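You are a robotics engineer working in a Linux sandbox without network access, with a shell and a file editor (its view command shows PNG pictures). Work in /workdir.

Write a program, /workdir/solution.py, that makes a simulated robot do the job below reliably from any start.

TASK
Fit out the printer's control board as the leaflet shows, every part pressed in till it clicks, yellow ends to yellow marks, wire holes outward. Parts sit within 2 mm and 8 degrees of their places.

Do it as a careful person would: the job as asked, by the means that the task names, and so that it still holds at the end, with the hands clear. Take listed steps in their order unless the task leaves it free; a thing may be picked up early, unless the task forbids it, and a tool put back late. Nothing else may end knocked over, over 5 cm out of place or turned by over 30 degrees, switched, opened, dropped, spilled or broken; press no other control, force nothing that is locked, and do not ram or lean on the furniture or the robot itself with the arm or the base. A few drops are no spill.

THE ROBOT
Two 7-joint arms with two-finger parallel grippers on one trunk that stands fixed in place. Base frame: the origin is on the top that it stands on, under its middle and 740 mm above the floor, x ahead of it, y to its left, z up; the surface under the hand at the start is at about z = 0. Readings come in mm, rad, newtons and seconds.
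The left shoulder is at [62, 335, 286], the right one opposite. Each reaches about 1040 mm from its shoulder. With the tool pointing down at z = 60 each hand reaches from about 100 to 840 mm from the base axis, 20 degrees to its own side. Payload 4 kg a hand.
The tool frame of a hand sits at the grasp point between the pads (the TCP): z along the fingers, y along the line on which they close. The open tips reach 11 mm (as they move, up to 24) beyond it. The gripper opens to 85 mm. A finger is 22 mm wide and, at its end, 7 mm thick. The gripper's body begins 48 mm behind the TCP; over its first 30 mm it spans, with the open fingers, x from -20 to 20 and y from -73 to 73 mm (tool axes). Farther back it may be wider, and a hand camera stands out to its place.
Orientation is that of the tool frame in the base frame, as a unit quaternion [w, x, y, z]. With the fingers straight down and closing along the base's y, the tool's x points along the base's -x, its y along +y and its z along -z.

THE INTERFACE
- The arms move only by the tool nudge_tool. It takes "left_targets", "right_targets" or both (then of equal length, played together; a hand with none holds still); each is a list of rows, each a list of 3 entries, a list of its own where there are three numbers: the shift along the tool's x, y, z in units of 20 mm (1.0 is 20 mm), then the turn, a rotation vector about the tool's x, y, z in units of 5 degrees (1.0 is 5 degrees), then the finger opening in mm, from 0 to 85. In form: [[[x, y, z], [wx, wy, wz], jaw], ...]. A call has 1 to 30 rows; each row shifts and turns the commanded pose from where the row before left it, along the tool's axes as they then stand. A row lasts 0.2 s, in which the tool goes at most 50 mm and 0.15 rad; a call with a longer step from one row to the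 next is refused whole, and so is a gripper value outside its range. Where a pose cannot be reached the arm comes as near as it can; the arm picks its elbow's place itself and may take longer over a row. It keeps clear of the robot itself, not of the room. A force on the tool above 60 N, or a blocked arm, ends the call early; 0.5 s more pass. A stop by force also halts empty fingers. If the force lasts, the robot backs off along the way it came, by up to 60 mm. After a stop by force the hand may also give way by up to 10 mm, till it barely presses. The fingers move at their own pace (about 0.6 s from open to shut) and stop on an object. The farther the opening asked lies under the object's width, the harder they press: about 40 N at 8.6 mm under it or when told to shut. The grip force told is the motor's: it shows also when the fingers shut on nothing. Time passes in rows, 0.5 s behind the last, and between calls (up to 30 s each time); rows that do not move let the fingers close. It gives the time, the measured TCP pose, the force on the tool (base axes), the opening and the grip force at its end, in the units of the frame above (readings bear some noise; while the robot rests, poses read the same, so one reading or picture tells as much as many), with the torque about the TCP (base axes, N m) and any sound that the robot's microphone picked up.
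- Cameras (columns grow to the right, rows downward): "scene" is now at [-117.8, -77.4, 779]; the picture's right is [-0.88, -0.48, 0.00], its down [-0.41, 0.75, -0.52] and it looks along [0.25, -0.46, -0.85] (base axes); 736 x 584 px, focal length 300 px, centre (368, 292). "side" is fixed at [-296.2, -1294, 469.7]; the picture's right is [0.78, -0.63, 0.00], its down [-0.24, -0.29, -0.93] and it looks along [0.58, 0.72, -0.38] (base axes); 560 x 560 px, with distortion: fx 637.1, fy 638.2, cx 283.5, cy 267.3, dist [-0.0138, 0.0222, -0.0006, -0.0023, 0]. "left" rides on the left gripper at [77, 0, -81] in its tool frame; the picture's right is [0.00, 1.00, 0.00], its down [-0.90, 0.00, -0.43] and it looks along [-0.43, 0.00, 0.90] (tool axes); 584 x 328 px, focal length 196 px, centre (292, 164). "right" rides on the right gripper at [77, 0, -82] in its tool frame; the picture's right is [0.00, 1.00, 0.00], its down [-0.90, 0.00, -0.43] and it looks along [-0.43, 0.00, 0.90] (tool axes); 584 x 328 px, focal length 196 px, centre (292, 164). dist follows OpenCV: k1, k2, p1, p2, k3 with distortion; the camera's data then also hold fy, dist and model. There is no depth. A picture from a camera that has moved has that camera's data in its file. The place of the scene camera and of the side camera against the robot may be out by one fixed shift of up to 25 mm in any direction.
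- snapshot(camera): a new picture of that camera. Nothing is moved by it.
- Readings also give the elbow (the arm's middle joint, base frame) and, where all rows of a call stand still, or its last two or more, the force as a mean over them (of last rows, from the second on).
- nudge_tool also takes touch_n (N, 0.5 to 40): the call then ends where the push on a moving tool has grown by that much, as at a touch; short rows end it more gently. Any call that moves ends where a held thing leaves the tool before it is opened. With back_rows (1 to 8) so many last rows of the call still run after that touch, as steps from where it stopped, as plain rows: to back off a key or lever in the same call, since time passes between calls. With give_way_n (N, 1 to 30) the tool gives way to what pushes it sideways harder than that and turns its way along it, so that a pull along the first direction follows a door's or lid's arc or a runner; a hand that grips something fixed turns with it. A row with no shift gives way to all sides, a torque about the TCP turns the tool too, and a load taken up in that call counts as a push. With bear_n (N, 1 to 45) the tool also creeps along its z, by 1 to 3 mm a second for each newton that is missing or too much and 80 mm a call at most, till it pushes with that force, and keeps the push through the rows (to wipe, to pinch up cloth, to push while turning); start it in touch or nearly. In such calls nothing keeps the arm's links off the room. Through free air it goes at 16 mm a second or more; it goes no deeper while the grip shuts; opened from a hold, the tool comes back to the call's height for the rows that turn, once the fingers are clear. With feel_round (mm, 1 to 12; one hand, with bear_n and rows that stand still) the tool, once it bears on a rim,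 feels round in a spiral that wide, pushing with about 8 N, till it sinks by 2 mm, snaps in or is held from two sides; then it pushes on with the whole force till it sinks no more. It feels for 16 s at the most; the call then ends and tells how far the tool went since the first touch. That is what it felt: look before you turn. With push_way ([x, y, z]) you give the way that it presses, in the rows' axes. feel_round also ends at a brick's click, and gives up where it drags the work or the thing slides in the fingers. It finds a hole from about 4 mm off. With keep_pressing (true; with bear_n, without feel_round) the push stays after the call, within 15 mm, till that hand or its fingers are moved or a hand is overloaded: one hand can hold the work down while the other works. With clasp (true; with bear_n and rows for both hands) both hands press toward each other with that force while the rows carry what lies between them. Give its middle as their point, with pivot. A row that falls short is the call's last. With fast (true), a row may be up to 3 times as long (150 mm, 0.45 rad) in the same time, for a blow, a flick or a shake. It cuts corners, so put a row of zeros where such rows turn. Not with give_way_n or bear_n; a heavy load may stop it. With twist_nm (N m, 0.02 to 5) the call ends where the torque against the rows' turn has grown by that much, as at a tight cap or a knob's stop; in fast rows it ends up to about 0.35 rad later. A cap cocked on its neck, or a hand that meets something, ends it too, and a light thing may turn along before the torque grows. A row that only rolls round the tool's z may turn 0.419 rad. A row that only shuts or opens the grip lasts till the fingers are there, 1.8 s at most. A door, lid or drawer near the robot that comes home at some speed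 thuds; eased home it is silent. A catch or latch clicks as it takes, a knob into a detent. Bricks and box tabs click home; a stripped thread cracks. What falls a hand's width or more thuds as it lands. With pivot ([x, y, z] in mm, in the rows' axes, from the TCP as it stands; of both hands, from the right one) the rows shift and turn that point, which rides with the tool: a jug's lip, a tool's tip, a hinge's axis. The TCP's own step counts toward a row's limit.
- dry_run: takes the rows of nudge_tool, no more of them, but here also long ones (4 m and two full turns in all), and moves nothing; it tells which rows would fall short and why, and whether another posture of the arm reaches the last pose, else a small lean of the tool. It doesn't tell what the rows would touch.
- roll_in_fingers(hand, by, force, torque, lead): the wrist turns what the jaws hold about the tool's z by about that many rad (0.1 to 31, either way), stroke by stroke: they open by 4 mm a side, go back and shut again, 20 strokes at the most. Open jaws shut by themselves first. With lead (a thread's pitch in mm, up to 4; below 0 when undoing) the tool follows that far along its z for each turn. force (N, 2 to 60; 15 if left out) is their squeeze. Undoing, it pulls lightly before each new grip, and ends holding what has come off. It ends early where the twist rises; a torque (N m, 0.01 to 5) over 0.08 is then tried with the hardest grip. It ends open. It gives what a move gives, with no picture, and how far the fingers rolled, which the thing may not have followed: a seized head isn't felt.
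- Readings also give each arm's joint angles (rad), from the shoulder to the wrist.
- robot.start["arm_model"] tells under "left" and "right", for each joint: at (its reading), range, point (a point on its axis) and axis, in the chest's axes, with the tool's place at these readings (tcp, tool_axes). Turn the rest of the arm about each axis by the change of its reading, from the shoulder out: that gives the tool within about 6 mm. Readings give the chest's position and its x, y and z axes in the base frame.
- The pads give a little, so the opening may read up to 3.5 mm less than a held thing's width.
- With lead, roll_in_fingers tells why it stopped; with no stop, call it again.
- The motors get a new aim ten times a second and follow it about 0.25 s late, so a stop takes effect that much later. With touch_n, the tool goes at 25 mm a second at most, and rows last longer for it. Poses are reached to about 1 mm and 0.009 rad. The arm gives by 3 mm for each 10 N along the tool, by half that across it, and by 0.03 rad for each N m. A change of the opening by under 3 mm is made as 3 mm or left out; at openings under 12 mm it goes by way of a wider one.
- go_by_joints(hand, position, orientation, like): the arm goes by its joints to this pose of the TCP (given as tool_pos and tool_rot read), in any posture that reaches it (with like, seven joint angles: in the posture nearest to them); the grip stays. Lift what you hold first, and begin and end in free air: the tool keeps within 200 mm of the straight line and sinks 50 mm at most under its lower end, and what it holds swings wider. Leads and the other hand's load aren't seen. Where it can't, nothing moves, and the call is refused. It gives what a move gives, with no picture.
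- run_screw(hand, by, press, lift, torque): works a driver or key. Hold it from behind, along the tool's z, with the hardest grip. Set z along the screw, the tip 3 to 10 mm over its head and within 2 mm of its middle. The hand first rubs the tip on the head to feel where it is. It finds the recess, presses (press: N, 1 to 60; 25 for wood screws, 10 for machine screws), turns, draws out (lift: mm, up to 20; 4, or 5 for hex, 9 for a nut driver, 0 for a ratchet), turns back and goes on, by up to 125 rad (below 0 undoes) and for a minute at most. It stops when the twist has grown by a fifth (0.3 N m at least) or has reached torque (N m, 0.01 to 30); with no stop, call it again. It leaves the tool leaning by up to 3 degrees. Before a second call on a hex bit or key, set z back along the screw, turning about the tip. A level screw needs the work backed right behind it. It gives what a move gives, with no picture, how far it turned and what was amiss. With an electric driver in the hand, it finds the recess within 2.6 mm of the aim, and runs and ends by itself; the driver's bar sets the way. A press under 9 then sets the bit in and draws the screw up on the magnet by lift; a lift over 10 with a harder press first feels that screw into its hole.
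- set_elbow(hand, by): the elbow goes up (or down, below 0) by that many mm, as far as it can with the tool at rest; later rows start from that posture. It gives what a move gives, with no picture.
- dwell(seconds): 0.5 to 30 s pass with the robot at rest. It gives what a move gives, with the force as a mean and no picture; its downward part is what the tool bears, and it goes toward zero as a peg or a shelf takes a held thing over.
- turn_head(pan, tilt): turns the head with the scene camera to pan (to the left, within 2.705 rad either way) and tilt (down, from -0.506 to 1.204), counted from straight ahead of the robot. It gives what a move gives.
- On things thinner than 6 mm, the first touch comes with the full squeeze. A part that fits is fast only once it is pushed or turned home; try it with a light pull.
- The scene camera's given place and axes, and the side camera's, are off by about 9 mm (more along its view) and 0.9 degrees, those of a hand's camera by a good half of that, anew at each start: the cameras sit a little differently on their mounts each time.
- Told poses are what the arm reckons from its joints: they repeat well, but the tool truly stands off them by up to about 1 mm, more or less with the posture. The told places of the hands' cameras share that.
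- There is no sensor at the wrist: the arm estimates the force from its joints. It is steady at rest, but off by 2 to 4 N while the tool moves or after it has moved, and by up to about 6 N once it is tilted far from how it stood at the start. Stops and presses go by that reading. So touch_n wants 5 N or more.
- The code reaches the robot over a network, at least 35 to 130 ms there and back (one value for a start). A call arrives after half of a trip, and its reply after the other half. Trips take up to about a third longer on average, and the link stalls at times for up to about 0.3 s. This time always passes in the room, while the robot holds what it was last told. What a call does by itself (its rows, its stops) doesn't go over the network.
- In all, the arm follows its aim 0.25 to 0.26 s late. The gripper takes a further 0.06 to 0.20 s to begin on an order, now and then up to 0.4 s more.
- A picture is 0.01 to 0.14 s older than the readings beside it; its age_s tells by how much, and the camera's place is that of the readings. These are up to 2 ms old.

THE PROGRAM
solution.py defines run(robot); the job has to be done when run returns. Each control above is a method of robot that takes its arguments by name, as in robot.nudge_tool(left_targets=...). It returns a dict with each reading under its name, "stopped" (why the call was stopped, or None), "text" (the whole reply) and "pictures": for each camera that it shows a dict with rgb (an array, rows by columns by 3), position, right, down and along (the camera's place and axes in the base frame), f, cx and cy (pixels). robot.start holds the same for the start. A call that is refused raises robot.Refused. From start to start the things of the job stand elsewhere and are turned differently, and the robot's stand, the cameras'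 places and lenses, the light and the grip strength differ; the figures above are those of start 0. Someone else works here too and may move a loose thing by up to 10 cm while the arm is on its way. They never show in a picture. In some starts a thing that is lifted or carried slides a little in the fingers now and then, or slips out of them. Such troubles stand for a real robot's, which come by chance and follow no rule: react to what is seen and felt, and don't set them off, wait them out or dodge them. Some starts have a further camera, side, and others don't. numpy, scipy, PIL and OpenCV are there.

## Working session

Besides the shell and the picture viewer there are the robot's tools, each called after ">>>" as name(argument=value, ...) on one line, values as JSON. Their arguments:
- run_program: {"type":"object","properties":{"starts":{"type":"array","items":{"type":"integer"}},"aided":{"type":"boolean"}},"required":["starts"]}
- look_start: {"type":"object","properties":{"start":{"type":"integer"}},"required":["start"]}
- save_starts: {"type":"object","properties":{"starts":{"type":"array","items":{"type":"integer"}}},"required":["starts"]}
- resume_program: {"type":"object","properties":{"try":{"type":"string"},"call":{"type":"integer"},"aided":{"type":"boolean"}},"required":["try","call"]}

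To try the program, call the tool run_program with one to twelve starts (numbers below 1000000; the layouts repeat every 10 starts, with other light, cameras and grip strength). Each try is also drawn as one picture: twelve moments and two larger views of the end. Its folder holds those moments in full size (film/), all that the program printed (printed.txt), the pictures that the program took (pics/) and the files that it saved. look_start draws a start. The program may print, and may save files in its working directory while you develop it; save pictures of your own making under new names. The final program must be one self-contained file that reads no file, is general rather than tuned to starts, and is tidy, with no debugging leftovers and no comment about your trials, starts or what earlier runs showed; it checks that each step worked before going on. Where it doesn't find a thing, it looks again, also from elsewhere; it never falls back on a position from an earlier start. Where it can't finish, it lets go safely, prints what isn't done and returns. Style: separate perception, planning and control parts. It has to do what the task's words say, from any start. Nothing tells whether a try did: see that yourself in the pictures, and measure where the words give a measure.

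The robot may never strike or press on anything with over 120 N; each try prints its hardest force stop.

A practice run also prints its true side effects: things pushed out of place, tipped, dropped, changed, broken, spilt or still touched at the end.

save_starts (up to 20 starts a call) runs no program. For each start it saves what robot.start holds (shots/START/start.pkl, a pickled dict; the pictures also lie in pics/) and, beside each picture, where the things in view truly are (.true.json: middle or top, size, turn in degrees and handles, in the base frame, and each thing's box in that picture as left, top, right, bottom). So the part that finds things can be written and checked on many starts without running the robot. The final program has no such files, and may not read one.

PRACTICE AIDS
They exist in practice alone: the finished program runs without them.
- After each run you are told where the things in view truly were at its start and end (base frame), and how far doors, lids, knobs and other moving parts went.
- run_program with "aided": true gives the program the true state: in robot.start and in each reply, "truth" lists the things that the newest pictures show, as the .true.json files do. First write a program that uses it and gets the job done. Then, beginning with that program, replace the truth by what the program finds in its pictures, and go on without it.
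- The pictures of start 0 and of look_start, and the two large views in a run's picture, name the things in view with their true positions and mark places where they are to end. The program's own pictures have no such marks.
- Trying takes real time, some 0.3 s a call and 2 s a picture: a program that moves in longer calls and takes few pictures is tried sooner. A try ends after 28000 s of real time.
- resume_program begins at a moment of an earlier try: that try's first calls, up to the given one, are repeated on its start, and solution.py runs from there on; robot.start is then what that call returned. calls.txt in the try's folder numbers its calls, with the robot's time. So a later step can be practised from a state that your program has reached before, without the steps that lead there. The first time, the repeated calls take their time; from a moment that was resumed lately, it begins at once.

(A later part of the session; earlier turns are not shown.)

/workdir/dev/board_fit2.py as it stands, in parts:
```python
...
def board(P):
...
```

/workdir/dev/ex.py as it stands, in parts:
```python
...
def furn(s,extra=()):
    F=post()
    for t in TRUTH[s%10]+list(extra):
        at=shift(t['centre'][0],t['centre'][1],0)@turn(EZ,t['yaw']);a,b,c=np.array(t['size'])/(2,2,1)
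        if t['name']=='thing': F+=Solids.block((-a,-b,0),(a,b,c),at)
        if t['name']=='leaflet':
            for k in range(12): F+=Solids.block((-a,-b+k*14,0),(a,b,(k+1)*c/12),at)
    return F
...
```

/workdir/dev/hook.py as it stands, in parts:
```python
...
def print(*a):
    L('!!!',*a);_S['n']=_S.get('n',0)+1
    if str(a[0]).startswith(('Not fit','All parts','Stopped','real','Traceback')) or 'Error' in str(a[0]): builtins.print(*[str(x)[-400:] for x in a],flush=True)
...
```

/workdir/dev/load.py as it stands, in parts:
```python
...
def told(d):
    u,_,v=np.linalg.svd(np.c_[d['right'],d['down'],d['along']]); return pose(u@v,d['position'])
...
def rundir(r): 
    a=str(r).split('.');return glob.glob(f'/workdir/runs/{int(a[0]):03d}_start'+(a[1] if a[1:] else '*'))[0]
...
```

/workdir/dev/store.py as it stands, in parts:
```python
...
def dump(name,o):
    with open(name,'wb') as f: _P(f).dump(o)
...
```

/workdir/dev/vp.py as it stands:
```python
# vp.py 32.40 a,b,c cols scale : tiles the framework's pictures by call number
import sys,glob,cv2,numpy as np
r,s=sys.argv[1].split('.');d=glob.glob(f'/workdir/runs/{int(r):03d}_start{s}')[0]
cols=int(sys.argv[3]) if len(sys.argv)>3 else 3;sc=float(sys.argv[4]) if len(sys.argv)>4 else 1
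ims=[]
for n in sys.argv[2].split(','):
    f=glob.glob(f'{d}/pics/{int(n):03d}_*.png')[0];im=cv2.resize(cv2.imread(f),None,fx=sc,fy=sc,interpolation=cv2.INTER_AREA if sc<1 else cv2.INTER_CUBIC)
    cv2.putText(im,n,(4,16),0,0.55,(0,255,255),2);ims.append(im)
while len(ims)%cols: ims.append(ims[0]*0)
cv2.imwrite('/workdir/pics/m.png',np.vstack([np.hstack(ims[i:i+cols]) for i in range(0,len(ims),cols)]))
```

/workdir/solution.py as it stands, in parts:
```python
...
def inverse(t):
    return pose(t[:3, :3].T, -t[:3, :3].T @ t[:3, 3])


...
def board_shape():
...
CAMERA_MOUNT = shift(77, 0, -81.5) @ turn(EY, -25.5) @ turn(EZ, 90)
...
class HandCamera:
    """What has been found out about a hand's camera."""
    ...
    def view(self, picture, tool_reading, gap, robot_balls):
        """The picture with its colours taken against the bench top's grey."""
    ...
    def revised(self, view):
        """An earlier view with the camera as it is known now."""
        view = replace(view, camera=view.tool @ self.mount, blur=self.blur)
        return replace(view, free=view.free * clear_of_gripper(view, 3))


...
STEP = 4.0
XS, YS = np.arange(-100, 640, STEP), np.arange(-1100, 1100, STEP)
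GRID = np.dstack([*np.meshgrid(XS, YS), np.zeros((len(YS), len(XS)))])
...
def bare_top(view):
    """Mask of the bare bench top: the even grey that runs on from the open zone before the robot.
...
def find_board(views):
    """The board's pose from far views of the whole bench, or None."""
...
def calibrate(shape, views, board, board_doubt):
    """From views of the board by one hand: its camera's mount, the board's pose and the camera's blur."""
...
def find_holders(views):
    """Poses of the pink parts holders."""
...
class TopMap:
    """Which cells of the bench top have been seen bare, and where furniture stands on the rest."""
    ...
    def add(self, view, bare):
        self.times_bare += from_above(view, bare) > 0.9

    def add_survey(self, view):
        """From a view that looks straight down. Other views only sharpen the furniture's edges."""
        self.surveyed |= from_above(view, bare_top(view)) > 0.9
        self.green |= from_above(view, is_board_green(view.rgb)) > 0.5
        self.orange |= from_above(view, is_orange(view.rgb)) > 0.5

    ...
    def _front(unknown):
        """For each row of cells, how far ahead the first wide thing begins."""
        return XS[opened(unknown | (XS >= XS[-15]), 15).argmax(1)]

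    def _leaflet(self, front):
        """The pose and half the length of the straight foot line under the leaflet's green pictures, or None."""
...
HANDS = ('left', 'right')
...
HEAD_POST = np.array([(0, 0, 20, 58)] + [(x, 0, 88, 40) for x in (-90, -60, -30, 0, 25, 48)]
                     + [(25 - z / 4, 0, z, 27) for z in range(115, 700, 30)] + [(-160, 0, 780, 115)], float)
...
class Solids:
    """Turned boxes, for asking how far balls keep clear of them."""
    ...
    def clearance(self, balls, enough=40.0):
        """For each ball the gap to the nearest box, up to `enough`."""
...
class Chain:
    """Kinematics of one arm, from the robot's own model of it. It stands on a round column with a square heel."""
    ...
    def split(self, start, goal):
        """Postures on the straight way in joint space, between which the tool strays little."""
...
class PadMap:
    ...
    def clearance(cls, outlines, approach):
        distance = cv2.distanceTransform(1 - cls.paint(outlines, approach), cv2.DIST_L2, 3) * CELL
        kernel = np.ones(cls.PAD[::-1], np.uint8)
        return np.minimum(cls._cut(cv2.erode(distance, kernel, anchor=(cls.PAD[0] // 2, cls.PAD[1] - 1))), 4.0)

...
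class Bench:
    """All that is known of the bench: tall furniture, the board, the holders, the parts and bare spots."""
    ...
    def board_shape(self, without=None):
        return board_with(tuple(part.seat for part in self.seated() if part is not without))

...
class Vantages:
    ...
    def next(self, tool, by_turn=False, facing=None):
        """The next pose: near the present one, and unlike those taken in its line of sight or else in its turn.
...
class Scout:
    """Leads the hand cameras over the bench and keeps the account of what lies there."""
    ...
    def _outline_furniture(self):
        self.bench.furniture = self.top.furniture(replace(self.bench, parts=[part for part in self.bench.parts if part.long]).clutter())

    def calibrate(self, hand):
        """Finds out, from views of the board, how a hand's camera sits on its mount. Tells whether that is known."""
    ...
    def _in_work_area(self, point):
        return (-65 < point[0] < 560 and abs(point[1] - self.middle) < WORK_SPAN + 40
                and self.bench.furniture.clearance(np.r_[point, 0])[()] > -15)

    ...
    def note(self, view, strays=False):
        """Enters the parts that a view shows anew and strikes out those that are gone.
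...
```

```bash
cd /workdir; cat src/g_moves.py
```

```text
# ======================================================================================
# Planning: moves that take a part from where it lies to its seat
# ======================================================================================

PICK_OPENING, NARROW_OPENING, RELEASE_OPENING = 6.0, 2.5, 2.5
EXTRA_MOVE = 3.0
YAWS = np.array([turn(EZ, a) for a in range(0, 360, 15)])


@dataclass(eq=False)
class Part:
    """A part on the bench. Till it is read from near by it has no kind: it is the blob seen from `distance`.

    It is `checked` once it has been looked at for its own sake where it is now, and `sure` if that left no doubt.
    """
    pose: np.ndarray = None
    size: np.ndarray = None
    likeness: dict = None
    distance: float = np.inf
    kind: Kind = None
    seat: Seat = None
    checked: bool = False
    sure: bool = False
    failures: list = field(default_factory=list)

    def take(self, blob):
        self.pose, self.size, self.kind, self.distance = blob.pose, blob.size, None, blob.distance
        self.likeness = {kind: blob.likeness(kind) for kind in KINDS}
        return self

    def forget(self):
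        """Keeps only that something lies here."""
        if self.kind:
            (x, y), size, angle = cv2.minAreaRect(self.hull[:, :2].astype(np.float32))
            z = 9 + np.clip(self.hull[:, 2].min(), 0, HOLDER.high[0, 2]) if self.centre[2] < BOARD_HEIGHT else self.centre[2]
            self.pose, self.size = shift(x, y, z) @ turn(EZ, angle + 90 * (size[0] > size[1])), np.sort(size)
            self.likeness = {kind: float(kind is self.kind) for kind in KINDS}
        self.kind, self.seat, self.distance, self.checked, self.sure = None, None, np.inf, False, False

    @property
    def name(self):
        return self.kind.name if self.kind else 'unread part'

    @property
    def hull(self):
        if self.kind:
            return apply(self.pose, self.kind.hull)
        return apply(self.pose, np.where(CORNER_BITS, np.r_[self.size / 2, 3], np.r_[-self.size / 2, -9]))

    @property
    def bulk(self):
        """Points spread through the part's body; of an unread part through its lowest layer."""
        low, high = self.kind.body.outline[[0, -1]] if self.kind else (np.r_[-self.size / 2.5, -9], np.r_[self.size / 2.5, -3])
        return apply(self.pose, low + (high - low) * np.array(list(itertools.product(np.arange(0.1, 1, 0.2), repeat=3))))

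    @property
    def centre(self):
        return apply(self.pose, self.kind.middle) if self.kind else self.pose[:3, 3]

    @property
    def long(self):
        return self.kind is BRIDGE if self.kind else self.size[1] > LONGEST_SMALL_PART

    def may_be(self, kind, least, behind):
        """Whether it is of this kind; or, if unread, so much like it and at most so much more like another."""
        return self.kind is kind if self.kind else self.likeness[kind] > max(least, max(self.likeness.values()) - behind)

    def fills_place_of(self, other):
        """Whether another entry can only be this part once more."""
        if self.long and other.long:
            return np.linalg.norm(self.centre - other.centre) < 90
        return not other.long and self.solids().clearance(np.r_[other.centre, 0] - [(0, 0, 0, 0), (0, 0, 5, 0)]).min() < 0

    def solids(self):
        if self.kind is None:
            half = self.size / 2 + 3
            return Solids.block((*-half, -9), (*half, 31 if self.long else 15), self.pose)
        if self.seat or self.long:
            return Solids.of(self.kind.body, self.pose)
        return Solids.block(self.kind.shape.outline[0] - 0.7, self.kind.shape.outline[-1] + 0.7, self.pose)


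@dataclass
class Bench:
    """All that is known of the bench: tall furniture, the board, the holders, the parts and bare spots."""
    furniture: Solids
    board: np.ndarray = None
    holders: list = field(default_factory=list)
    parts: list = field(default_factory=list)
    spots: np.ndarray = None

    def loose(self):
        return [part for part in self.parts if not part.seat]

    def seated(self):
        return [part for part in self.parts if part.seat]

    def is_filled(self, seat):
        return any(part.seat is seat for part in self.parts)

    def clutter(self, without=None):
        groups = [part.solids() for part in self.parts if part is not without] + [Solids.of(HOLDER, at) for at in self.holders]
        if self.board is not None:
            groups += [Solids.of(PLATE, self.board), Solids.of(BOARD, self.board)]
        return Solids(item for solids in groups for item in solids.items)

    def board_shape(self, without=None):
        return board_with(tuple(part.seat for part in self.seated() if part is not without))

    def backdrops(self, kind):
        """Grounds to show a held part against, as (points, what to keep off): the pink holders for a pale part, else bare top."""
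        top = np.c_[self.spots, np.zeros(len(self.spots))], self.clutter() + self.furniture
        if not kind.pale or not self.holders:
            return [top]
        points = np.vstack([apply(at, [(0, y, HOLDER.high[0, 2]) for y in (-30, 0, 30)]) for at in self.holders])
        return [(points, replace(self, holders=[]).clutter()), top]

    def holder_round(self, part):
        """The holder in whose slots a part sticks, if any."""
        points = np.c_[part.hull, np.zeros(len(part.hull))]
        return next((at for at in self.holders if part.kind and Solids.of(HOLDER, at).clearance(points).min() < -2.5), None)

    def beside_board(self, point, distance):
        return bool(Solids.of(PLATE, self.board).clearance(np.r_[point[:2], 2, 0], 999)[()] < distance)

    def scenery(self, part):
        """What has to be drawn behind a part that lies on the board or close to it."""
        return [(PLATE, self.board), (self.board_shape(part), self.board)] * self.beside_board(part.centre, 100 if part.long else 30)


@dataclass
class Move:
    """One pick and place: the part goes from `start` to `end`, into the seat if one is given."""
    hand: str
    grasp: Grasp
    start: np.ndarray
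    end: np.ndarray
    cost: float
    seat: Seat = None
    opening: float = PICK_OPENING
    rough: bool = False


def bench_top(at):
    """The top near a pose. The finger tips may come closer to it than to other things."""
    return Solids.block((-160, -160, -30), (160, 160, -1.1), shift(at[0, 3], at[1, 3], 0))


def hover_over(tools):
    return shift(0, 0, 4) @ tools @ shift(0, 0, -32)


def ways_in(tools):
    """The poses that a hand passes when it takes or leaves a part: there, drawn back and lifted."""
    return tools, hover_over(tools), shift(0, 0, 32) @ tools


def way_up(part, clutter):
    """Shifts, one after the other, that lift a lying part without catching it under something."""
    if part.centre[2] > BOARD_HEIGHT and not part.long:
        return [45 * EZ]
    points = np.vstack([part.hull, part.solids().corners().reshape(-1, 3)]) if part.long else part.hull
    near = clutter.near(part.centre, np.linalg.norm(points - part.centre, axis=1).max() + 45)

    def depth(aside):
        way = np.vstack([np.linspace((0, 0, 0), aside, 12), aside + np.arange(1, 35)[:, None] * EZ])
        return np.maximum(0.6 - near.clearance(np.c_[points, np.zeros(len(points))] + np.c_[way, np.zeros(len(way))][:, None]).min(1), 0).sum()
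    sides = [np.zeros(3)] + [turn(EZ, a)[:3, 0] * mm + (0, 0, 1.5) for mm in (5, 10, 16) for a in range(0, 360, 45)]
    aside = min(sides, key=lambda side: depth(side) + 0.3 * np.linalg.norm(side))
    return [aside] * bool(aside.any()) + [45 * EZ]


def steadying_poses(motion, holder, point):
    """Tool poses in which shut fingers hold a holder down, as near to a point of it as the other arm allows."""
    leans = np.array([(a, lean, b) for a in range(0, 360, 30) for lean in (15, 35, 55) for b in range(0, 360, 90)])
    turns = np.array([turn(EZ, a) @ turn(EY, lean) @ tool_pointing(b, 0) for a, lean, b in leans])
    tips = placed(finger_balls(0), turns)
    turns[:, :3, 3] = -tips[np.arange(len(tips)), tips[..., 2].argmin(1), :3]
    rated, side = [], np.sign(apply(inverse(holder), point)[0])
    for spot in apply(holder, [(side * x, y, HOLDER.high[0, 2]) for x in (5, 22) for y in range(-66, 67, 22)]):
        tools = shift(spot) @ turns
        gaps = ball_gaps(placed(motion.hand, tools), motion.other)
        costs = np.linalg.norm(spot - point) / 15 + leans[:, 1] / 25 + np.maximum(50 - gaps, 0) / 6
        fits = (gaps > 20) & (motion.hand_room(shift(0, 0, 25) @ tools, low=True) > 15) & (motion.chain.wrist_slack(tools) > 15)
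        rated += zip(costs[fits], tools[fits])
    rated = [(cost + motion.awkwardness(tool, 15), tool) for cost, tool in sorted(rated, key=lambda way: way[0])[:300]]
    return [tool for cost, tool in sorted(rated, key=lambda way: way[0]) if np.isfinite(cost)]


def has_room(tool, gap, clutter, margin=0.0):
    """Whether the hand fits at a pose, and on its way back from there."""
    tools = np.array([blend(tool, hover_over(tool), share) for share in (0, 0.2, 0.4)])
    return bool(clutter.clearance(placed(hand_balls(gap), tools)).min() > margin)


def release_opening(tool, width, clutter):
    """How far each finger may open in a seat."""
    return next((opening for opening in (6.0, 5.0, 4.0) if has_room(tool, width + 2 * opening, clutter, 1.8)), RELEASE_OPENING)


def body_balls(gap):
    balls = hand_balls(gap)
    return balls[balls[:, 3] > 0]


def clears_top(tool, gap):
    balls = placed(body_balls(gap), tool)
    return (balls[:, 2] - balls[:, 3]).min() > 3


def both_ways(found):
    return [grasp for one in found for grasp in (one, one.flipped())]


@functools.lru_cache(maxsize=None)
def turnovers(kind, first, second):
    """Grasps that take a part from one of its rests to another, on the open bench."""
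    rests = kind.steady_rests[first], kind.steady_rests[second]
    found = grasps(kind, [(rest, bench_top(rest), PICK_OPENING) for rest in rests])
    return [g for g in both_ways(found) if all(clears_top(rest @ g.tool, g.handle.width + 12) for rest in rests)]


class Planner:
    """Judges holds on one part, and spots for it."""

    def __init__(self, bench, motions, hand_costs, part):
        self.bench, self.motions, self.hand_costs = bench, motions, hand_costs
        self.part, self.kind, self.clutter = part, part.kind, bench.clutter(without=part)
        self.holder = bench.holder_round(part)
        self.posts = np.vstack([HEAD_POST] + [motion.chain.column for motion in motions.values()])

    def strain(self, hand, tools, gap, least=7.0):
        """For tool poses, a cost that grows as the hand gets cramped; infinite where it doesn't fit."""
        motion, out = self.motions[hand], np.full(len(tools), np.inf)
        slack = np.min([motion.chain.wrist_slack(at) for at in ways_in(tools)], axis=0)
        keep = np.flatnonzero(slack > 0)
        if len(keep):
            body = body_balls(gap)
            balls = np.concatenate([placed(body, tools[keep]), placed(body[body[:, 3] > 10], hover_over(tools[keep]))], 1)
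            low = np.minimum(self.clutter.clearance(balls, 12).min(1), (balls[..., 2] - balls[..., 3]).min(1))
            tall = np.minimum(self.bench.furniture.clearance(balls).min(1), ball_gaps(balls, motion.other))
            tall = np.minimum(tall, ball_gaps(balls, motion.chain.column))
            cost = sum(np.maximum(1 - room / ample, 0) ** 2 for room, ample in ((low, 8), (tall, 35), (slack[keep], 30)))
            out[keep] = np.where((low > 1.5) & (tall > least), 2 * cost, np.inf)
        return out

    def effort(self, hand, tool):
        """A cost for the arm's posture at a grasp and over it; infinite where it has none."""
        cost = 0.0
        for at in ways_in(tool):
            cost += self.motions[hand].awkwardness(at) / 4.5 if np.isfinite(cost) else 0
        return cost

    def _own_cost(self, hand, grasp):
        """A grasp's cost, raised where one like it has failed on this part."""
        like = [move for move in self.part.failures if move and move.hand == hand and apart(move.grasp.tool, grasp.tool)[1] < 14]
        return grasp.cost + self.hand_costs[hand] + 1.5 * len(like) + (0 if self.holder is None else self._pull_cost(hand, grasp))

    def _pull_cost(self, hand, grasp):
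        """A part is pulled out of a holder upright, by the ends of its base, with room left for the other hand on the holder."""
        tool, inward = self.part.pose @ grasp.tool, unit((self.holder[:3, 3] - self.part.centre) * (1, 1, 0))
        bulk = apply(tool, [(0, 0, -150), CAMERA_MOUNT[:3, 3]]) - self.part.centre
        by_base = grasp.handle.axis == 0 and grasp.handle.low[2] == 0
        across = inward @ self.motions[hand].chain.shoulder > 0
        return 4 + (bulk @ inward).max() / 15 + tilt_of(tool) / 3 + 30 * (not by_base) + 6 * across

    def _spots(self):
        """Bare points with room round them, from the board outward."""
        spots = np.c_[self.bench.spots, np.zeros((len(self.bench.spots), 2))]
        room = (self.clutter + self.bench.furniture).clearance(spots + (0, 0, 8, 0), 150)
        spots = spots[(room > (30 if self.part.long else 40)) & (ball_gaps(spots[:, None], self.posts) > 55), :3]
        return spots[np.argsort(np.linalg.norm(spots - self.bench.board[:3, 3], axis=1))]

    def _places(self, hand, grasp, rest, balls):
        """Poses on the open bench at which a hand can let go of the part, and their costs. `rest` is one over the origin."""
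        spots = self._spots[self.motions[hand].chain.in_range(self._spots)]
        if not len(spots):
            return np.zeros((0, 4, 4)), np.zeros(0)
        poses = np.concatenate([shift(spot) @ YAWS @ rest for spot in spots[np.unique(np.geomspace(1, len(spots), 36).astype(int) - 1)]])
        balls = placed(balls, poses)
        room = np.minimum((self.clutter + self.bench.furniture).clearance(balls).min(1), ball_gaps(balls, self.posts) - 10)
        cost = np.where(room > 14, np.linalg.norm(poses[:, :2, 3] - self.bench.board[:2, 3], axis=1) / 500, np.inf)
        cost += self.strain(hand, poses @ grasp.tool, grasp.handle.width + 2 * PICK_OPENING)
        return poses[np.isfinite(cost)], cost[np.isfinite(cost)]


class ShiftPlanner(Planner):
    """Finds a rough hold on a small part that offers no clean grasp, or is hard to read, and an open spot to take it to."""

    HOLDS = np.array(list(itertools.product(range(-70, 71, 10), (-12, 0, 12), (-10, -5, 0, 5, 10), (1.5, 4, 8))))
    TOOLS = np.array([tool_pointing(0, lean) @ turn(EX, roll) @ shift(across, 0, deep) for lean, roll, across, deep in HOLDS])
    COSTS = (HOLDS[:, 0] / 50) ** 2 + np.abs(HOLDS[:, 1]) / 8 + np.abs(HOLDS[:, 2]) / 20

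    def _holds(self, opening, least):
        """Rated (cost, hand, grasp) with the fingers round the part, closing in any level direction."""
        part, rated, bulk = self.part, [], self.part.bulk
        middle = bulk.mean(0)
        near = self.clutter.near(middle, 120)
        for yaw in YAWS:
            extent = (part.hull - middle) @ yaw[:3, 1]
            width = np.ptp(extent)
            tools = shift(middle) @ yaw @ shift(0, extent.min() + width / 2, 0) @ self.TOOLS @ shift(0, 0, -tip_reach(0.7 * width))
            tips = np.vstack([finger_balls(0.7 * width), finger_balls(width + 2 * opening)])
            tools[:, 2, 3] += np.maximum(0.8 - placed(tips, tools)[..., 2].min(1), 0)
            between = (bulk - tools[:, None, :3, 3]) @ tools[:, :3, :3]
            covered = ((np.abs(between[..., 0]) < PAD_WIDTH / 2) & (between[..., 2] < tip_reach(0.7 * width))).mean(1)
            costs = np.where(covered > 0.13, self.COSTS + width / 10 + 4 * (1 - covered) ** 2, np.inf)
            keep = np.flatnonzero(np.isfinite(costs))
            if len(keep):
                balls = np.concatenate([placed(finger_balls(gap), tools[keep]) for gap in (width + 2 * opening, 0.85 * width)]
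                                       + [placed(finger_balls(width + 2 * opening), hover_over(tools[keep]) @ shift(0, 0, 20))], 1)
                costs[keep] += margin_cost(near.clearance(balls, 4).min(1))
            for hand in HANDS:
                total = costs.copy()
                total[np.isfinite(costs)] += self.strain(hand, tools[np.isfinite(costs)], width + 2 * opening, least)
                found = [Grasp(Handle(1, (0, 0, 0), (0, width, 0)), inverse(part.pose) @ tools[i], total[i])
                         for i in np.argsort(total)[:16:3] if np.isfinite(total[i])]
                rated += [(self._own_cost(hand, grasp), hand, grasp) for grasp in found]
        return sorted(rated, key=lambda hold: hold[0])

    def next_move(self):
        part, best = self.part, None
        rest = shift(-part.centre[0], -part.centre[1], -part.hull[:, 2].min()) @ part.pose
        for opening, least in ((PICK_OPENING, 7), (NARROW_OPENING, 7), (NARROW_OPENING, 1)):
            for cost, hand, grasp in self._holds(opening, least):
                if best and cost > best.cost - 1.5:
                    break
                cost += self.effort(hand, part.pose @ grasp.tool)
                if np.isinf(cost):
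                    continue
                lifted = shift(0, 0, max(0, 1 - placed(finger_balls(0.7 * grasp.handle.width), rest @ grasp.tool)[:, 2].min())) @ rest
                poses, costs = self._places(hand, grasp, lifted, np.array([(*apply(inverse(part.pose), part.centre), 18)]))
                for i in np.argsort(costs)[:6]:
                    total = cost + costs[i] + self.effort(hand, poses[i] @ grasp.tool)
                    if total < (best.cost if best else np.inf):
                        best = Move(hand, grasp, part.pose, poses[i], total, None, opening, True)
            if best:
                break
        return best


class MovePlanner(Planner):
    """Finds the next move of a part that has been read: into its seat, or to a spot where it can be taken better."""

    def __init__(self, bench, motions, hand_costs, part, seat):
        super().__init__(bench, motions, hand_costs, part)
        self.seat, self.goals = seat, [bench.board @ seat.pose @ turn(EZ, a) for a in (0, 180)[:1 + self.kind.reversible]]
        self.fitted = Solids(item for other in bench.seated() for item in other.solids().items)

    def _rate(self, hand, found, at, opening):
        tools = np.array([at @ grasp.tool for grasp in found]).reshape(-1, 4, 4)
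        widths = np.array([grasp.handle.width for grasp in found])
        costs = np.zeros(len(found))
        for width in set(widths):
            costs[widths == width] = self.strain(hand, tools[widths == width], width + 2 * opening)
        return costs

    def _options(self, found, ends, hand, count):
        """A hand's best few (cost, grasp) that fit at all the ends (pose, opening)."""
        costs = np.array([self._own_cost(hand, grasp) for grasp in found]) + sum(self._rate(hand, found, *end) for end in ends)
        best = []
        for i in np.argsort(costs):
            if np.isinf(costs[i]) or len(best) == count and costs[i] > best[-1][0] - 0.3:
                break
            cost = costs[i] + sum(self.effort(hand, at @ found[i].tool) for at, _ in ends)
            if np.isfinite(cost):
                best = sorted(best + [(cost, found[i])], key=lambda option: option[0])[:count]
        return best

    def _here(self, opening):
        return self.part.pose, self.clutter + bench_top(self.part.pose), opening

    def _seating(self, start, goal):
        """The grasps that take the part from a start (pose, solids, opening) into the seat."""
        return both_ways(grasps(self.kind, [start, (goal, self.clutter, RELEASE_OPENING)], self.fitted))

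    def _stretch(self, hand):
        """A cost for pressing the part in with an arm that is stretched far, and so gives much."""
        return max(np.linalg.norm((self.goals[0][:3, 3] - self.motions[hand].chain.shoulder)[:2]) - 750, 0) / 40

    def _direct(self, opening):
        moves = []
        for goal in self.goals:
            found = self._seating(self._here(opening), goal)
            for hand in HANDS:
                for cost, grasp in self._options(found, [(self.part.pose, opening), (goal, RELEASE_OPENING)], hand, 1):
                    moves.append(Move(hand, grasp, self.part.pose, goal, cost + self._stretch(hand), self.seat, opening))
        return min(moves, key=lambda move: move.cost, default=None)

    def _onward(self):
        """For each steady rest the best ways on from it: (cost to the end, hand, grasp)."""
        rests = self.kind.steady_rests
        ways = [[] for _ in rests]
        for rest, out in zip(rests, ways):
            for goal in self.goals:
                found = self._seating((rest, bench_top(rest), PICK_OPENING), goal)
                found = [g for g in found if clears_top(rest @ g.tool, g.handle.width + 12)]
                out += [(cost + self._stretch(hand), hand, grasp) for hand in HANDS
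                        for cost, grasp in self._options(found, [(goal, RELEASE_OPENING)], hand, 3)]
        finish = [min(out, key=lambda way: way[0], default=None) for out in ways]
        for first, second in itertools.product(range(len(rests)), repeat=2):
            if finish[second]:
                cost, hand, _ = finish[second]
                ways[first] += [(cost + EXTRA_MOVE + g.cost, hand, g) for g in turnovers(self.kind, first, second)[:3]]
        return [sorted(out, key=lambda way: way[0])[:7] for out in ways]

    def _set_down(self, hand, grasp, rest, ways):
        """The best (cost, pose) for laying the part down so that one of the ways on can follow."""
        poses, cost = self._places(hand, grasp, rest, self.kind.balls())
        if not len(poses):
            return None
        best = None
        for onward, next_hand, next_grasp in ways:
            if best and onward + cost.min() > best[0] - 0.2:
                break
            total = cost + onward + sum(self.strain(next_hand, turned @ next_grasp.tool, next_grasp.handle.width + 12) / 2
                                        for turned in (poses @ shift(-3, -3, 0), poses @ shift(3, 3, 0)))
            for i in np.argsort(total)[:10]:
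                least = best[0] - 0.1 if best else np.inf
                if total[i] < least:
                    total[i] += self.effort(hand, poses[i] @ grasp.tool) + self.effort(next_hand, poses[i] @ next_grasp.tool)
                if total[i] < least:
                    best = total[i], poses[i]
        return best

    def _staged(self, opening, to_beat):
        firsts, best = [], None
        for rest, ways in zip(self.kind.steady_rests, self._onward):
            if ways and EXTRA_MOVE + ways[0][0] < to_beat:
                found = both_ways(grasps(self.kind, [self._here(opening), (rest, bench_top(rest), PICK_OPENING)]))
                found = [g for g in found if clears_top(rest @ g.tool, g.handle.width + 12)]
                for hand in HANDS:
                    firsts += [(EXTRA_MOVE + cost, hand, grasp, rest, ways)
                               for cost, grasp in self._options(found, [(self.part.pose, opening)], hand, 2)]
        for cost, hand, grasp, rest, ways in sorted(firsts, key=lambda first: first[0] + first[4][0][0]):
            if cost + ways[0][0] > (best.cost - 0.6 if best else to_beat):
                break
            place = self._set_down(hand, grasp, rest, ways)
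            if place and cost + place[0] < (best.cost if best else to_beat):
                best = Move(hand, grasp, self.part.pose, place[1], cost + place[0], None, opening)
        return best

    def move_aside(self):
        """A move that takes the part out of another's way."""
        return self._staged(PICK_OPENING, np.inf) or self._staged(NARROW_OPENING, np.inf)

    def next_move(self):
        """A part that doesn't lie flat on the bench is laid down there first, where its pose can be read finely."""
        flat = resting(self.kind, self.part.pose, [0.0, HOLDER.high[0, 2]], 2) is not None
        for opening in (PICK_OPENING, NARROW_OPENING):
            direct = self._direct(opening)
            if direct and not flat:
                direct.cost += 2 * EXTRA_MOVE
            if direct and direct.cost < EXTRA_MOVE + 1:
                return direct
            move = self._staged(opening, direct.cost if direct else np.inf) or direct
            if move:
                return move
        return None
```

```bash
cd /workdir; cat src/i_scout.py
```

```text
# ======================================================================================
# Control: looking over the bench
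# ======================================================================================

STRIP = 200.0


class Scout:
    """Leads the hand cameras over the bench and keeps the account of what lies there."""

    def __init__(self, crew, bench, head_picture):
        self.crew, self.bench, self.top = crew, bench, TopMap()
        eye, along = np.array(head_picture['position']), np.array(head_picture['along'])
        self.middle = float(np.clip(eye[1] - along[1] * eye[2] / min(along[2], -0.3), -700, 700))
        self.main = 'right' if self.middle < 0 else 'left'
        self.lost_at, self.dropped, self.blind = [], [], set()

    def survey(self):
        """Finds the board, the holders, the furniture and the parts that show from above."""
        hand, bench, strips = self.main, self.bench, {}
        self.crew.arms[hand].open_to(85)
        ways = np.sign(self.middle - self.crew.arms[hand].tool[1, 3]) * np.array([-2, -1, 0, 1, 2, 3, 4, 5, -3, -4, -5])
        for count, y in enumerate(self.middle + STRIP * ways):
            strips[y] = self._overhead(hand, 240, y, 330) if abs(y) < 1050 else None
            if count >= 4 and strips[y] or count == 4:
                bench.board = find_board([view for view in strips.values() if view])
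                if bench.board is not None:
                    break
        else:
            raise Trouble('the board was not found')
        self.middle = bench.board[1, 3]
        for y in np.r_[min(strips) - STRIP * np.arange(1, 4), max(strips) + STRIP * np.arange(1, 4)]:
            if abs(y - self.middle) < WORK_SPAN + 40:
                strips[y] = self._overhead(hand, 240, y, 330)
        if not self.calibrate(hand):
            raise Trouble(f'the {hand} camera could not be brought over the board')
        views = [self.crew.arms[hand].camera.revised(view) for view in strips.values() if view]
        bench.holders, bench.furniture = find_holders(views), Solids()
        for view in views:
            self.top.add_survey(view)
            self.note(view)
        self._outline_furniture()
        bench.parts = [part for part in bench.parts if self._in_work_area(part.centre)]

    def _outline_furniture(self):
        self.bench.furniture = self.top.furniture(replace(self.bench, parts=[part for part in self.bench.parts if part.long]).clutter())

    def calibrate(self, hand):
        """Finds out, from views of the board, how a hand's camera sits on its mount. Tells whether that is known."""
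        bench, camera = self.bench, self.crew.arms[hand].camera
        if camera.calibrated or hand in self.blind:
            return camera.calibrated
        first = not self.crew.arms[other_hand(hand)].camera.calibrated
        views = list(itertools.islice(self._views(hand, bench.board[:3, 3], 175, WIDE_RAYS, by_turn=True), 6))
        if len(views) < 2:
            self.blind.add(hand)
            return False
        for _ in range(4):
            before = camera.mount
            camera.mount, board, camera.blur = calibrate(bench.board_shape(), views, bench.board, 20 if first else 1)
            bench.board = board if first else bench.board
            views = [camera.revised(view) for view in views]
            if max(apart(before, camera.mount)) < 1:
                break
        camera.calibrated = True
        return True

    def _overhead(self, hand, x, y, height):
        arm = self.crew.arms[hand]
        for tool in itertools.islice(overhead_poses(self.crew.motion(hand, True), arm.camera.mount, arm.tool, x, y, height), 3):
            with contextlib.suppress(NoWay):
                self.crew.go(hand, tool)
                return self.crew.look(hand)
        return None

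    def _views(self, hand, target, depth, rays, part=None, by_turn=False):
        """Views of a point from ever new sides; of a part whose pose is known, toward its telling side."""
        arm = self.crew.arms[hand]
        arm.open_to(85)
        vantages = Vantages(self.crew.motion(hand, True), arm.camera.mount,
                            self.bench.clutter(part) + self.bench.furniture, target, depth, rays)
        for _ in range(14):
            facing = part.pose[:3, 0 if part.kind in TERMINALS else 2] if part and part.kind else None
            tool = vantages.next(arm.tool, by_turn, facing)
            if tool is None:
                return
            try:
                self.crew.go(hand, tool)
            except NoWay:
                vantages.taken.pop()
            else:
                yield self.crew.look(hand)

    def _any_views(self, target, depth, rays, part=None):
        """Views by the main hand, and where that has none by the other."""
        for hand in (self.main, other_hand(self.main)):
            if self.calibrate(hand):
                yield from self._views(hand, target, depth, rays, part)

    def _in_work_area(self, point):
        return (-65 < point[0] < 560 and abs(point[1] - self.middle) < WORK_SPAN + 40
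                and self.bench.furniture.clearance(np.r_[point, 0])[()] > -15)

    def _trued_up(self, view, point):
        place = apply(inverse(self.bench.board), point) * (1, 1, 0)
        return trued_up(view, self.bench.board_shape(), self.bench.board, place)

    def note(self, view, strays=False):
        """Enters the parts that a view shows anew and strikes out those that are gone.

        Gives the view's blobs; with `strays` also those on the board, which are not entered.
        """
        bench, bare = self.bench, bare_top(view)
        self.top.add(view, bare)
        bench.spots = self.top.spots(self.middle)
        eye = view.camera[:3, 3]
        read = self._cover(view, [part for part in bench.loose() if part.kind])
        blobs = find_blobs(view, bare, bench.holders, bench.board_shape(), bench.board, read, strays)
        blobs = [blob for blob in blobs if self._in_work_area(blob.pose[:3, 3]) and unit(eye - blob.pose[:3, 3])[2] > 0.5]
        plain = bare | is_pink(view.rgb)
        for part in bench.loose():
            corners = part.solids().corners()
            mask = cover(view, corners)
            own = [blob for blob in blobs if blob.share_in(mask) > 0.3]
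            if not own and view.shows(corners.reshape(-1, 3)).all() and plain[mask].mean() > 0.95:
                self.lose(part)
                continue
            nearest = min(own, key=lambda blob: np.linalg.norm(blob.pose[:3, 3] - part.centre), default=None)
            if nearest and not part.kind and not part.checked and nearest.whole and nearest.distance < part.distance - 20:
                part.take(nearest)
        self._enter([blob for blob in blobs if blob.pose[2, 3] < BOARD_HEIGHT], view)
        return blobs

    @staticmethod
    def _cover(view, parts):
        return cover(view, [corners for part in parts for corners in part.solids().corners(1.5 * part.long)], 3)

    def _enter(self, blobs, view):
        known = self._cover(view, self.bench.loose())
        self.bench.parts += [Part().take(blob) for blob in blobs if blob.share_in(known) < 0.3]

    def lose(self, part):
        if part in self.bench.parts:
            self.bench.parts.remove(part)
            self.lost_at.append(part.centre)

    def inspect(self, part):
        """Reads the kind and pose of a part, and of those close to it, from near by."""
        part.forget()
        bench, views, seen = self.bench, [], []
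        stray = bench.beside_board(part.centre, 60 if part.long else 1)
        rays = WIDE_RAYS + ((-0.45, -0.35), (0.45, -0.35)) if part.long else NEAR_RAYS
        for view in self._any_views(part.centre, 165 if part.long else 105, rays, part):
            views.append(self._trued_up(view, part.centre) if stray else view)
            seen.append(self.note(views[-1], stray))
            if part not in bench.parts:
                return
            if len(seen) in (3, 5, 7) and (self._read(part, seen) or len(seen) == (7 if part.kind else 5)):
                break
        else:
            self._read(part, seen)
        part.checked = True
        self._outline_furniture()
        if part.kind:
            seen = [self.note(view, stray) for view in views]
        elif part.centre[2] > BOARD_HEIGHT or len(self._blobs_of(part, seen)) < 2:
            bench.parts.remove(part)
        for other in bench.loose():
            if other in bench.parts and not other.kind and not other.checked and other.solids().clearance(np.r_[part.centre, 0], 99)[()] < 45:
                other.checked = self._read(other, seen)

    @staticmethod
    def _blobs_of(part, seen):
        def off(blob):
            sight = unit(blob.pose[:3, 3] - blob.view.camera[:3, 3])
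            return np.linalg.norm(np.cross(blob.pose[:3, 3] - part.centre, sight))
        near = [[blob for blob in blobs if off(blob) < (70 if part.long else 18)] for blobs in seen]
        rank = (lambda blob: -len(blob.pixels) * blob.hues[ORANGE]) if part.long else off
        return sorted((min(blobs, key=rank) for blobs in near if blobs), key=lambda blob: not blob.whole)

    def _read(self, part, seen):
        """Sets the part's kind and pose if the views allow; tells whether they leave no doubt."""
        bench, blobs = self.bench, self._blobs_of(part, seen)
        if len(blobs) < 2:
            return False
        likeness = {kind: np.mean([blob.likeness(kind) for blob in blobs]) for kind in KINDS}
        small = [kind for kind in KINDS if kind is not BRIDGE]
        kinds = [kind for kind in small if likeness[kind] > max(0.4, max(map(likeness.get, small)) - 0.25)]
        if likeness[BRIDGE] > 0.4 and max(blob.size[1] for blob in blobs) > LONGEST_SMALL_PART:
            kinds = [BRIDGE]
        if not kinds:
            return False
        leaning = bool(bench.clutter(part).clearance(np.r_[crossing(blobs), 0])[()] < 15) and not part.long
        levels = [0.0] + [HOLDER.high[0, 2], BOARD_HEIGHT + PLATE.high[0, 2], BOARD_HEIGHT] * leaning
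        readings = recognise(blobs, kinds, levels, leaning, bench.scenery(part))
        if readings[0].explained < (0.6 if part.long else GOOD_READING) and not leaning:
            others = recognise(blobs, kinds, levels, True, bench.scenery(part))
            readings = (max(readings, others, key=lambda found: found[0].explained) if part.long
                        else sorted(readings + others, key=lambda reading: reading.cost))
        best = readings[0]
        in_sight = np.mean([blob.view.shows(apply(best.pose, best.kind.hull)).mean() for blob in blobs])
        if best.explained < FAIR_READING or in_sight < 0.35:
            return False
        part.kind, part.pose, part.likeness = best.kind, best.pose, likeness
        bench.parts = [other for other in bench.parts if other is part or other.seat or not part.fills_place_of(other)]
        alike, sure = [best.pose], best.explained > GOOD_READING and len(blobs) > 2
        if best.kind in TERMINALS:
            alike.append(best.pose @ turn(EZ, 180))
            evidence = sum(hole_evidence(best.kind, best.pose, blob.view, bench.clutter(part)) for blob in blobs)
            part.pose, sure = alike[evidence < 0], sure and abs(evidence) > 0.8
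        rivals = [r for r in readings if r.kind is not best.kind or not any(same_pose(best.kind, r.pose, at) for at in alike)]
        part.sure = sure and all(r.cost > 1.04 * best.cost for r in rivals)
        return part.sure

    def look_for_dropped(self):
        """Looks round where a part has left the fingers, till one like it shows: it may lie in the next one's way."""
        while self.dropped:
            part, point = self.dropped.pop()
            kind, known = part.kind or max(KINDS, key=part.likeness.get), list(self.bench.parts)
            for _ in self._search_round(point, kind):
                if any(new.likeness[kind] > 0.6 for new in self.bench.parts if new not in known):
                    break

    def find(self, kind):
        """A loose part of this kind whose pose is known; failing that, an unread one that looks like it."""
        searches, in_vain = self._searches(kind), []

        def worth_a_look(part):
            return not part.checked and sum(np.linalg.norm(part.centre - point) < 130 for point in in_vain) < 3
        for _ in range(120):
            ready = [part for part in self.bench.loose() if part.kind is kind and not worth_a_look(part)]
            likely = [part for part in self.bench.loose() if part.may_be(kind, 0.45, 0.2) and worth_a_look(part)]
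            unread = [part for part in self.bench.loose() if not part.kind and not part.long and part.checked
                      and part.may_be(kind, 0.75, 0.1) and sum(move is None or move.rough for move in part.failures) < 3]
            least = min((len(part.failures) for part in likely), default=np.inf)
            if any(len(part.failures) <= least + 1 for part in ready):
                return min(reversed(ready), key=lambda part: len(part.failures))
            if likely:
                part = max(likely, key=lambda part: part.likeness[kind] - len(part.failures))
                self.inspect(part)
                in_vain += [] if part.kind and part in self.bench.parts else [part.centre]
            elif unread:
                return unread[0]
            elif not next(searches, False):
                break
        raise NotFound(f'no {kind.name} was found')

    def _searches(self, kind):
        """Ever wider looks for a part that is missing."""
        points = []
        while self.lost_at:
            points.append(self.lost_at.pop())
            yield from self._search_round(points[-1], kind)
        yield from self._search_gaps()
        for part in self.bench.loose():
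            part.distance = np.inf
        for y in self.middle + 150 * np.array([0, -1, -2, -3, 1, 2, 3]):
            view = self._overhead(self.main, 220, y, 250)
            if view:
                self.note(view)
                yield True

        def promise(part):
            near = any(part.solids().clearance(np.r_[point[:2], 10, 0], 999)[()] < 80 for point in points)
            return part.likeness[kind] + 0.5 * near - part.checked
        suspects = sorted(self.bench.loose(), key=promise, reverse=True)
        yield from self._search_among(suspects[:3])
        yield from self._search_board(kind)
        yield from self._search_edges()
        yield from self._search_among(suspects[3:])

    def _search_round(self, point, kind):
        """Looks at what lies under a point, and on the board if that is near."""
        for view in itertools.islice(self._any_views(np.r_[point[:2], 10], 220, WIDE_RAYS), 2):
            self.note(view)
            yield True
        if self.bench.beside_board(point, 40):
            yield from self._search_board(kind)

    def _search_among(self, parts):
        """Reads these parts, since one of them may have been taken for something else, or hide a second one."""
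        for part in parts:
            if part in self.bench.parts:
                self.inspect(part)
                yield True

    def _search_gaps(self):
        """Looks where the top has not been seen bare."""
        tried = [arm.chain.column[0] for arm in self.crew.arms.values()] + [HEAD_POST[0]]
        for _ in range(10):
            cells = self.top.unexplained(self.middle, self.bench.clutter() + self.bench.furniture)
            cells = cells[ball_gaps(np.c_[cells, np.zeros(len(cells))][:, None], np.array(tried)) > 8]
            if not len(cells):
                return
            tried.append(np.r_[cells[np.abs(cells[:, 1] - self.middle).argmin()], 30])
            for view in itertools.islice(self._any_views(tried[-1][:3], 190, WIDE_RAYS), 1):
                self.note(view)
                yield True

    def _search_board(self, kind):
        """Looks for a part that lies on the board."""
        for y in (-50, 50):
            middle = apply(self.bench.board, (0, y, 0))
            for view in itertools.islice(self._any_views(middle, 150, WIDE_RAYS), 2):
                view = self._trued_up(view, middle)
                self._enter([blob for blob in self.note(view, True) if blob.likeness(kind) > 0.65], view)
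                yield True

    def _search_edges(self):
        """Looks round the board from near by."""
        for x, y in ((-85, -70), (-85, 70), (0, 120), (85, 70), (85, -70), (0, -120)):
            target = apply(self.bench.board, (x, y, 8 - BOARD_HEIGHT))
            for view in itertools.islice(self._any_views(target, 140, WIDE_RAYS), 2):
                self.note(view)
                yield True

    def check_seats(self, parts):
        """Looks whether these parts sit rightly in their seats; one that doesn't counts as loose again."""
        middle = np.mean([part.centre for part in parts], axis=0)
        spread = max(np.linalg.norm(part.centre - middle) + part.kind.body.radius for part in parts)
        views = list(itertools.islice(self._any_views(middle, 95 + 0.7 * spread, WIDE_RAYS, parts[0]), 2))
        for part in parts:
            part.checked = True
            if not self._sits(part, views):
                near = list(itertools.islice(self._any_views(part.centre, 165 if part.long else 100, NEAR_RAYS, part), 3))
                if not self._sits(part, near, True):
                    print(f'{part.seat.label}: the {part.kind.name} does not sit rightly')
                    self._unseat(part, near)

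    def _unseat(self, part, views):
        """Counts a part as loose. Its pose stays known if it merely stands the wrong way round in its socket."""
        part.pose = part.pose @ turn(EZ, 180)
        if self._sits(part, views):
            part.seat, part.sure = None, True
        else:
            part.forget()

    def _sits(self, part, views, if_unclear=False):
        views = [self._trued_up(view, part.centre) for view in views if view.shows(part.centre[None]).all()]
        if not views:
            return if_unclear
        planned, others = read_in_seat(part.kind, part.pose, views, self.bench.scenery(part))
        off = [r for r in others if not same_pose(part.kind, r.pose, part.pose, 1.8, 7)]
        if part.kind in TERMINALS:
            off = [r for r in off if r.pose[:3, 0] @ part.pose[:3, 0] > 0]
            evidence = sum(hole_evidence(part.kind, part.pose, view, self.bench.clutter(part)) for view in views)
            if evidence < (-0.8 if if_unclear else 0.5):
                return False
        if if_unclear:
            return planned.explained > 0.15 and all(r.cost > 0.8 * planned.cost for r in off)
        return planned.explained > FAIR_READING and all(r.cost > 0.92 * planned.cost for r in off)
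```

```bash
cd /workdir; python3 dev/vp.py 43.152 1063,1067,1073,1075,1085,1088 2 1.2
```

```text
(no output)
```

View /workdir/pics/m.png

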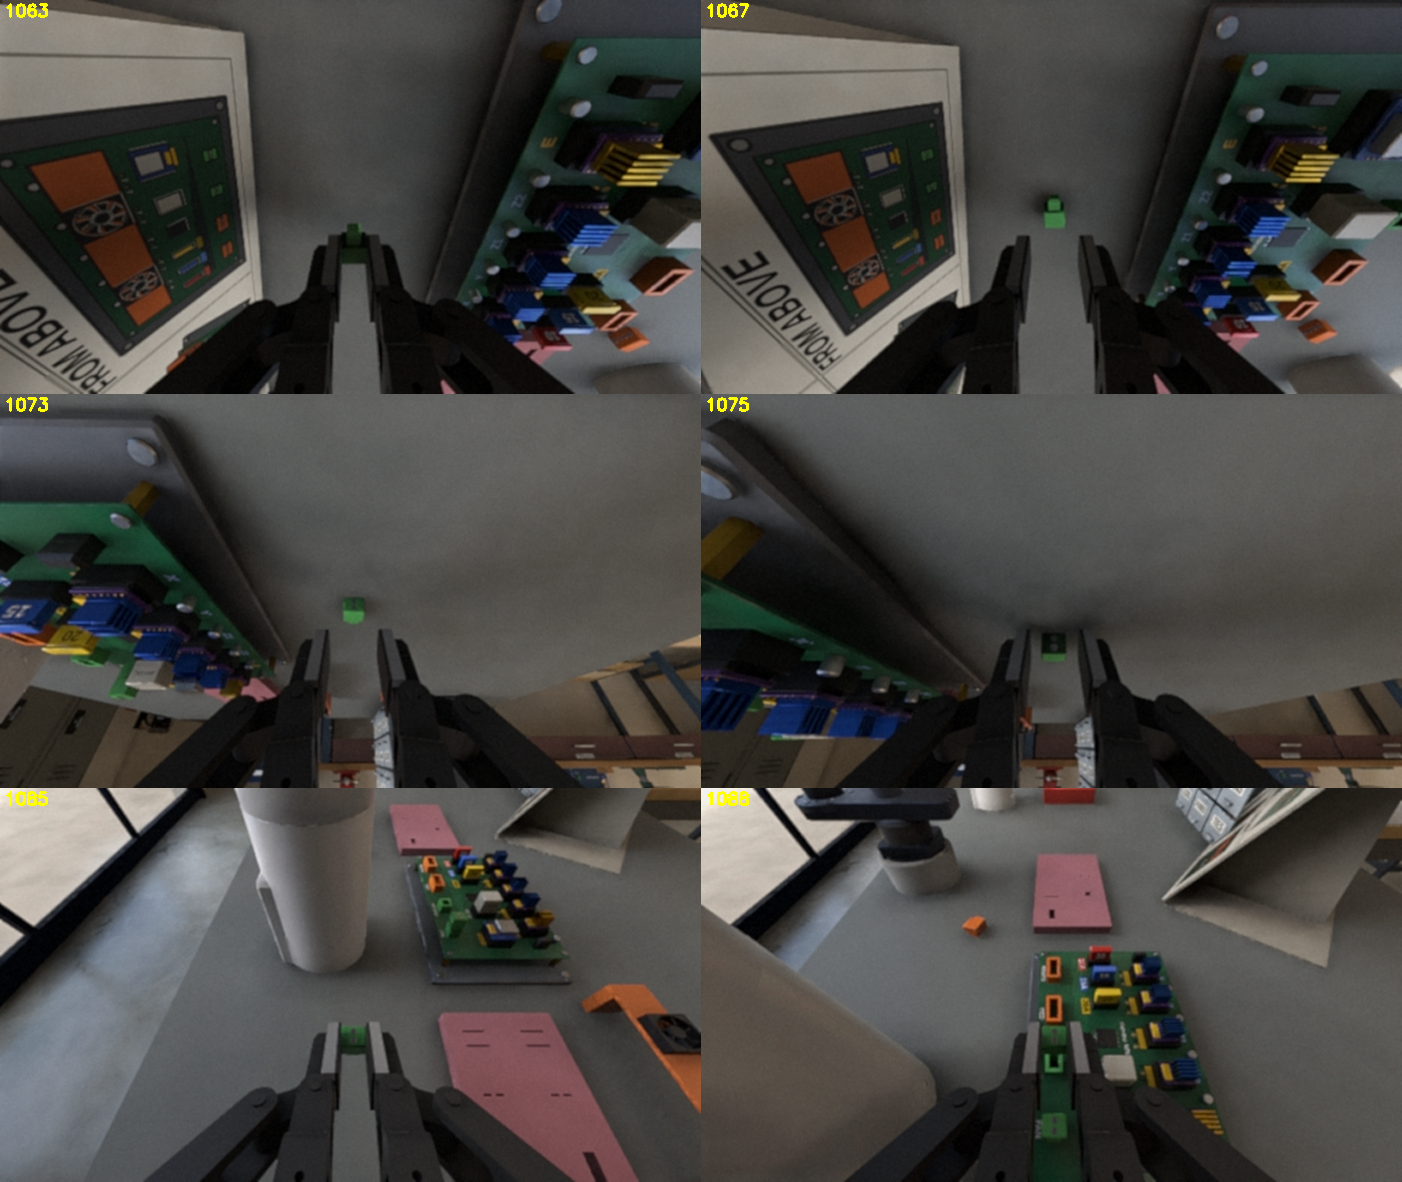

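```bash
cd /workdir; cat > dev/t_refurn.py <<'E'
# rebuilds the furniture map of a clean run from the framework's pictures
from load import *
import sys,json
def pictures(run):
    d=rundir(run);out=[]
    for f in sorted(glob.glob(d+'/pics/*.json'),key=lambda f:int(os.path.basename(f).split('_')[0])):
        n,h=os.path.basename(f)[:-5].split('_')
        if int(n)==0: continue
        p=json.load(open(f));p['file']=f[:-4]+'png';p['n']=int(n);p['hand']=h;out.append(p)
    return out
st=pickle.load(open('/workdir/shots/0/start.pkl','rb'))
chains={h:Chain(st['arm_model'][h],np.array(st['chest position'])) for h in HANDS}
BALLS=np.vstack([c.column for c in chains.values()]+[c.heel for c in chains.values()]+[HEAD_POST])
def mk(cam,p,gap=85):
    p=dict(p,rgb=cv2.imread(p['file'])[...,::-1]);return cam.view(p,told(p)@inverse(CAMERA_MOUNT),gap,BALLS)
def is_open(p):
    im=cv2.imread(p['file']).mean(-1);return im[235:300,255:330].mean()>1.6*im[290:320,120:170].mean() and im[240:300,262:275].mean()>1.5*im[290:320,120:170].mean()
def rebuild(run,upto=10**6):
    P=[p for p in pictures(run) if p['hand']=='right'];cam=HandCamera('right')
    k=next(i for i,p in enumerate(P) if p['position'][2]<300)
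    strips=[mk(cam,p) for p in P[:k]];board=find_board(strips);views=[mk(cam,p) for p in P[k:k+6]]
    bench=Bench(Solids(),board)
    for _ in range(3):
        cam.mount,bench.board,cam.blur=calibrate(bench.board_shape(),views,bench.board,20);views=[cam.revised(v) for v in views]
    strips=[cam.revised(v) for v in strips]
    sc=Scout.__new__(Scout);sc.bench,sc.top,sc.middle,sc.lost_at=bench,TopMap(),bench.board[1,3],[]
    bench.holders=find_holders(strips)
    for v in strips: sc.top.add_survey(v);sc.note(v)
    sc._outline_furniture();bench.parts=[p for p in bench.parts if sc._in_work_area(p.centre)]
    first=bench.furniture
    return sc,cam,P[k+6:],strips,first
def draw(sc,furn,y0=-900,y1=400,k=4):
    im=np.zeros((*GRID.shape[:2],3),np.uint8);im[sc.top.bare]=(90,90,90);im[sc.top.surveyed]=(160,160,160);im[sc.top.green&~sc.top.bare]=(0,120,0);im[sc.top.orange&~sc.top.bare]=(0,120,250)
    im=cv2.resize(im,None,fx=k,fy=k,interpolation=cv2.INTER_NEAREST)
    for z,col in((10,(0,0,255)),(120,(255,0,255)),(230,(255,255,0))):
        g=np.dstack([*np.meshgrid(XS[0]-STEP/2+np.arange(len(XS)*k)*STEP/k,YS[0]-STEP/2+np.arange(len(YS)*k)*STEP/k)])[::2,::2]
        m=(furn.clearance(np.dstack([g,np.full(g.shape[:2],z),np.zeros(g.shape[:2])]),5)<0).astype('u1')
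        cs,_=cv2.findContours(m,cv2.RETR_LIST,cv2.CHAIN_APPROX_NONE);cv2.drawContours(im,[c*2 for c in cs],-1,col,1)
    im=im[int((y0-YS[0])/STEP*k):int((y1-YS[0])/STEP*k),int(250/STEP*k):]
    return np.ascontiguousarray(np.rot90(im,1)[:,::-1])
if __name__=='__main__':
    out=[]
    for run in sys.argv[1:]:
        sc,cam,rest,strips,first=rebuild(run);out.append(draw(sc,first))
        for p in rest:
            if is_open(p): v=mk(cam,p);sc.top.add(v,bare_top(v))
        sc._outline_furniture();out.append(draw(sc,sc.bench.furniture))
        dump(f'/tmp/furn_{run}.pkl',(sc.bench,sc.top,cam.mount))
        print(run,sc.top._leaflet(sc.top._front(~sc.top.surveyed&(GRID[...,0]>290))))
    cv2.imwrite('/workdir/pics/m.png',np.vstack(out))
E
(dev/py dev/t_refurn.py 43.152 43.142 > /tmp/refurn.txt 2>&1 &) 
cat > /tmp/probe.py <<'E'
def run(robot):
    s=robot.start
    print({k:v for k,v in s.items() if k.startswith('right') or k in('t','stopped','heard')})
    print(s['text'][:300])
E
cp /tmp/probe.py solution.py
```

```text
(no output)
```

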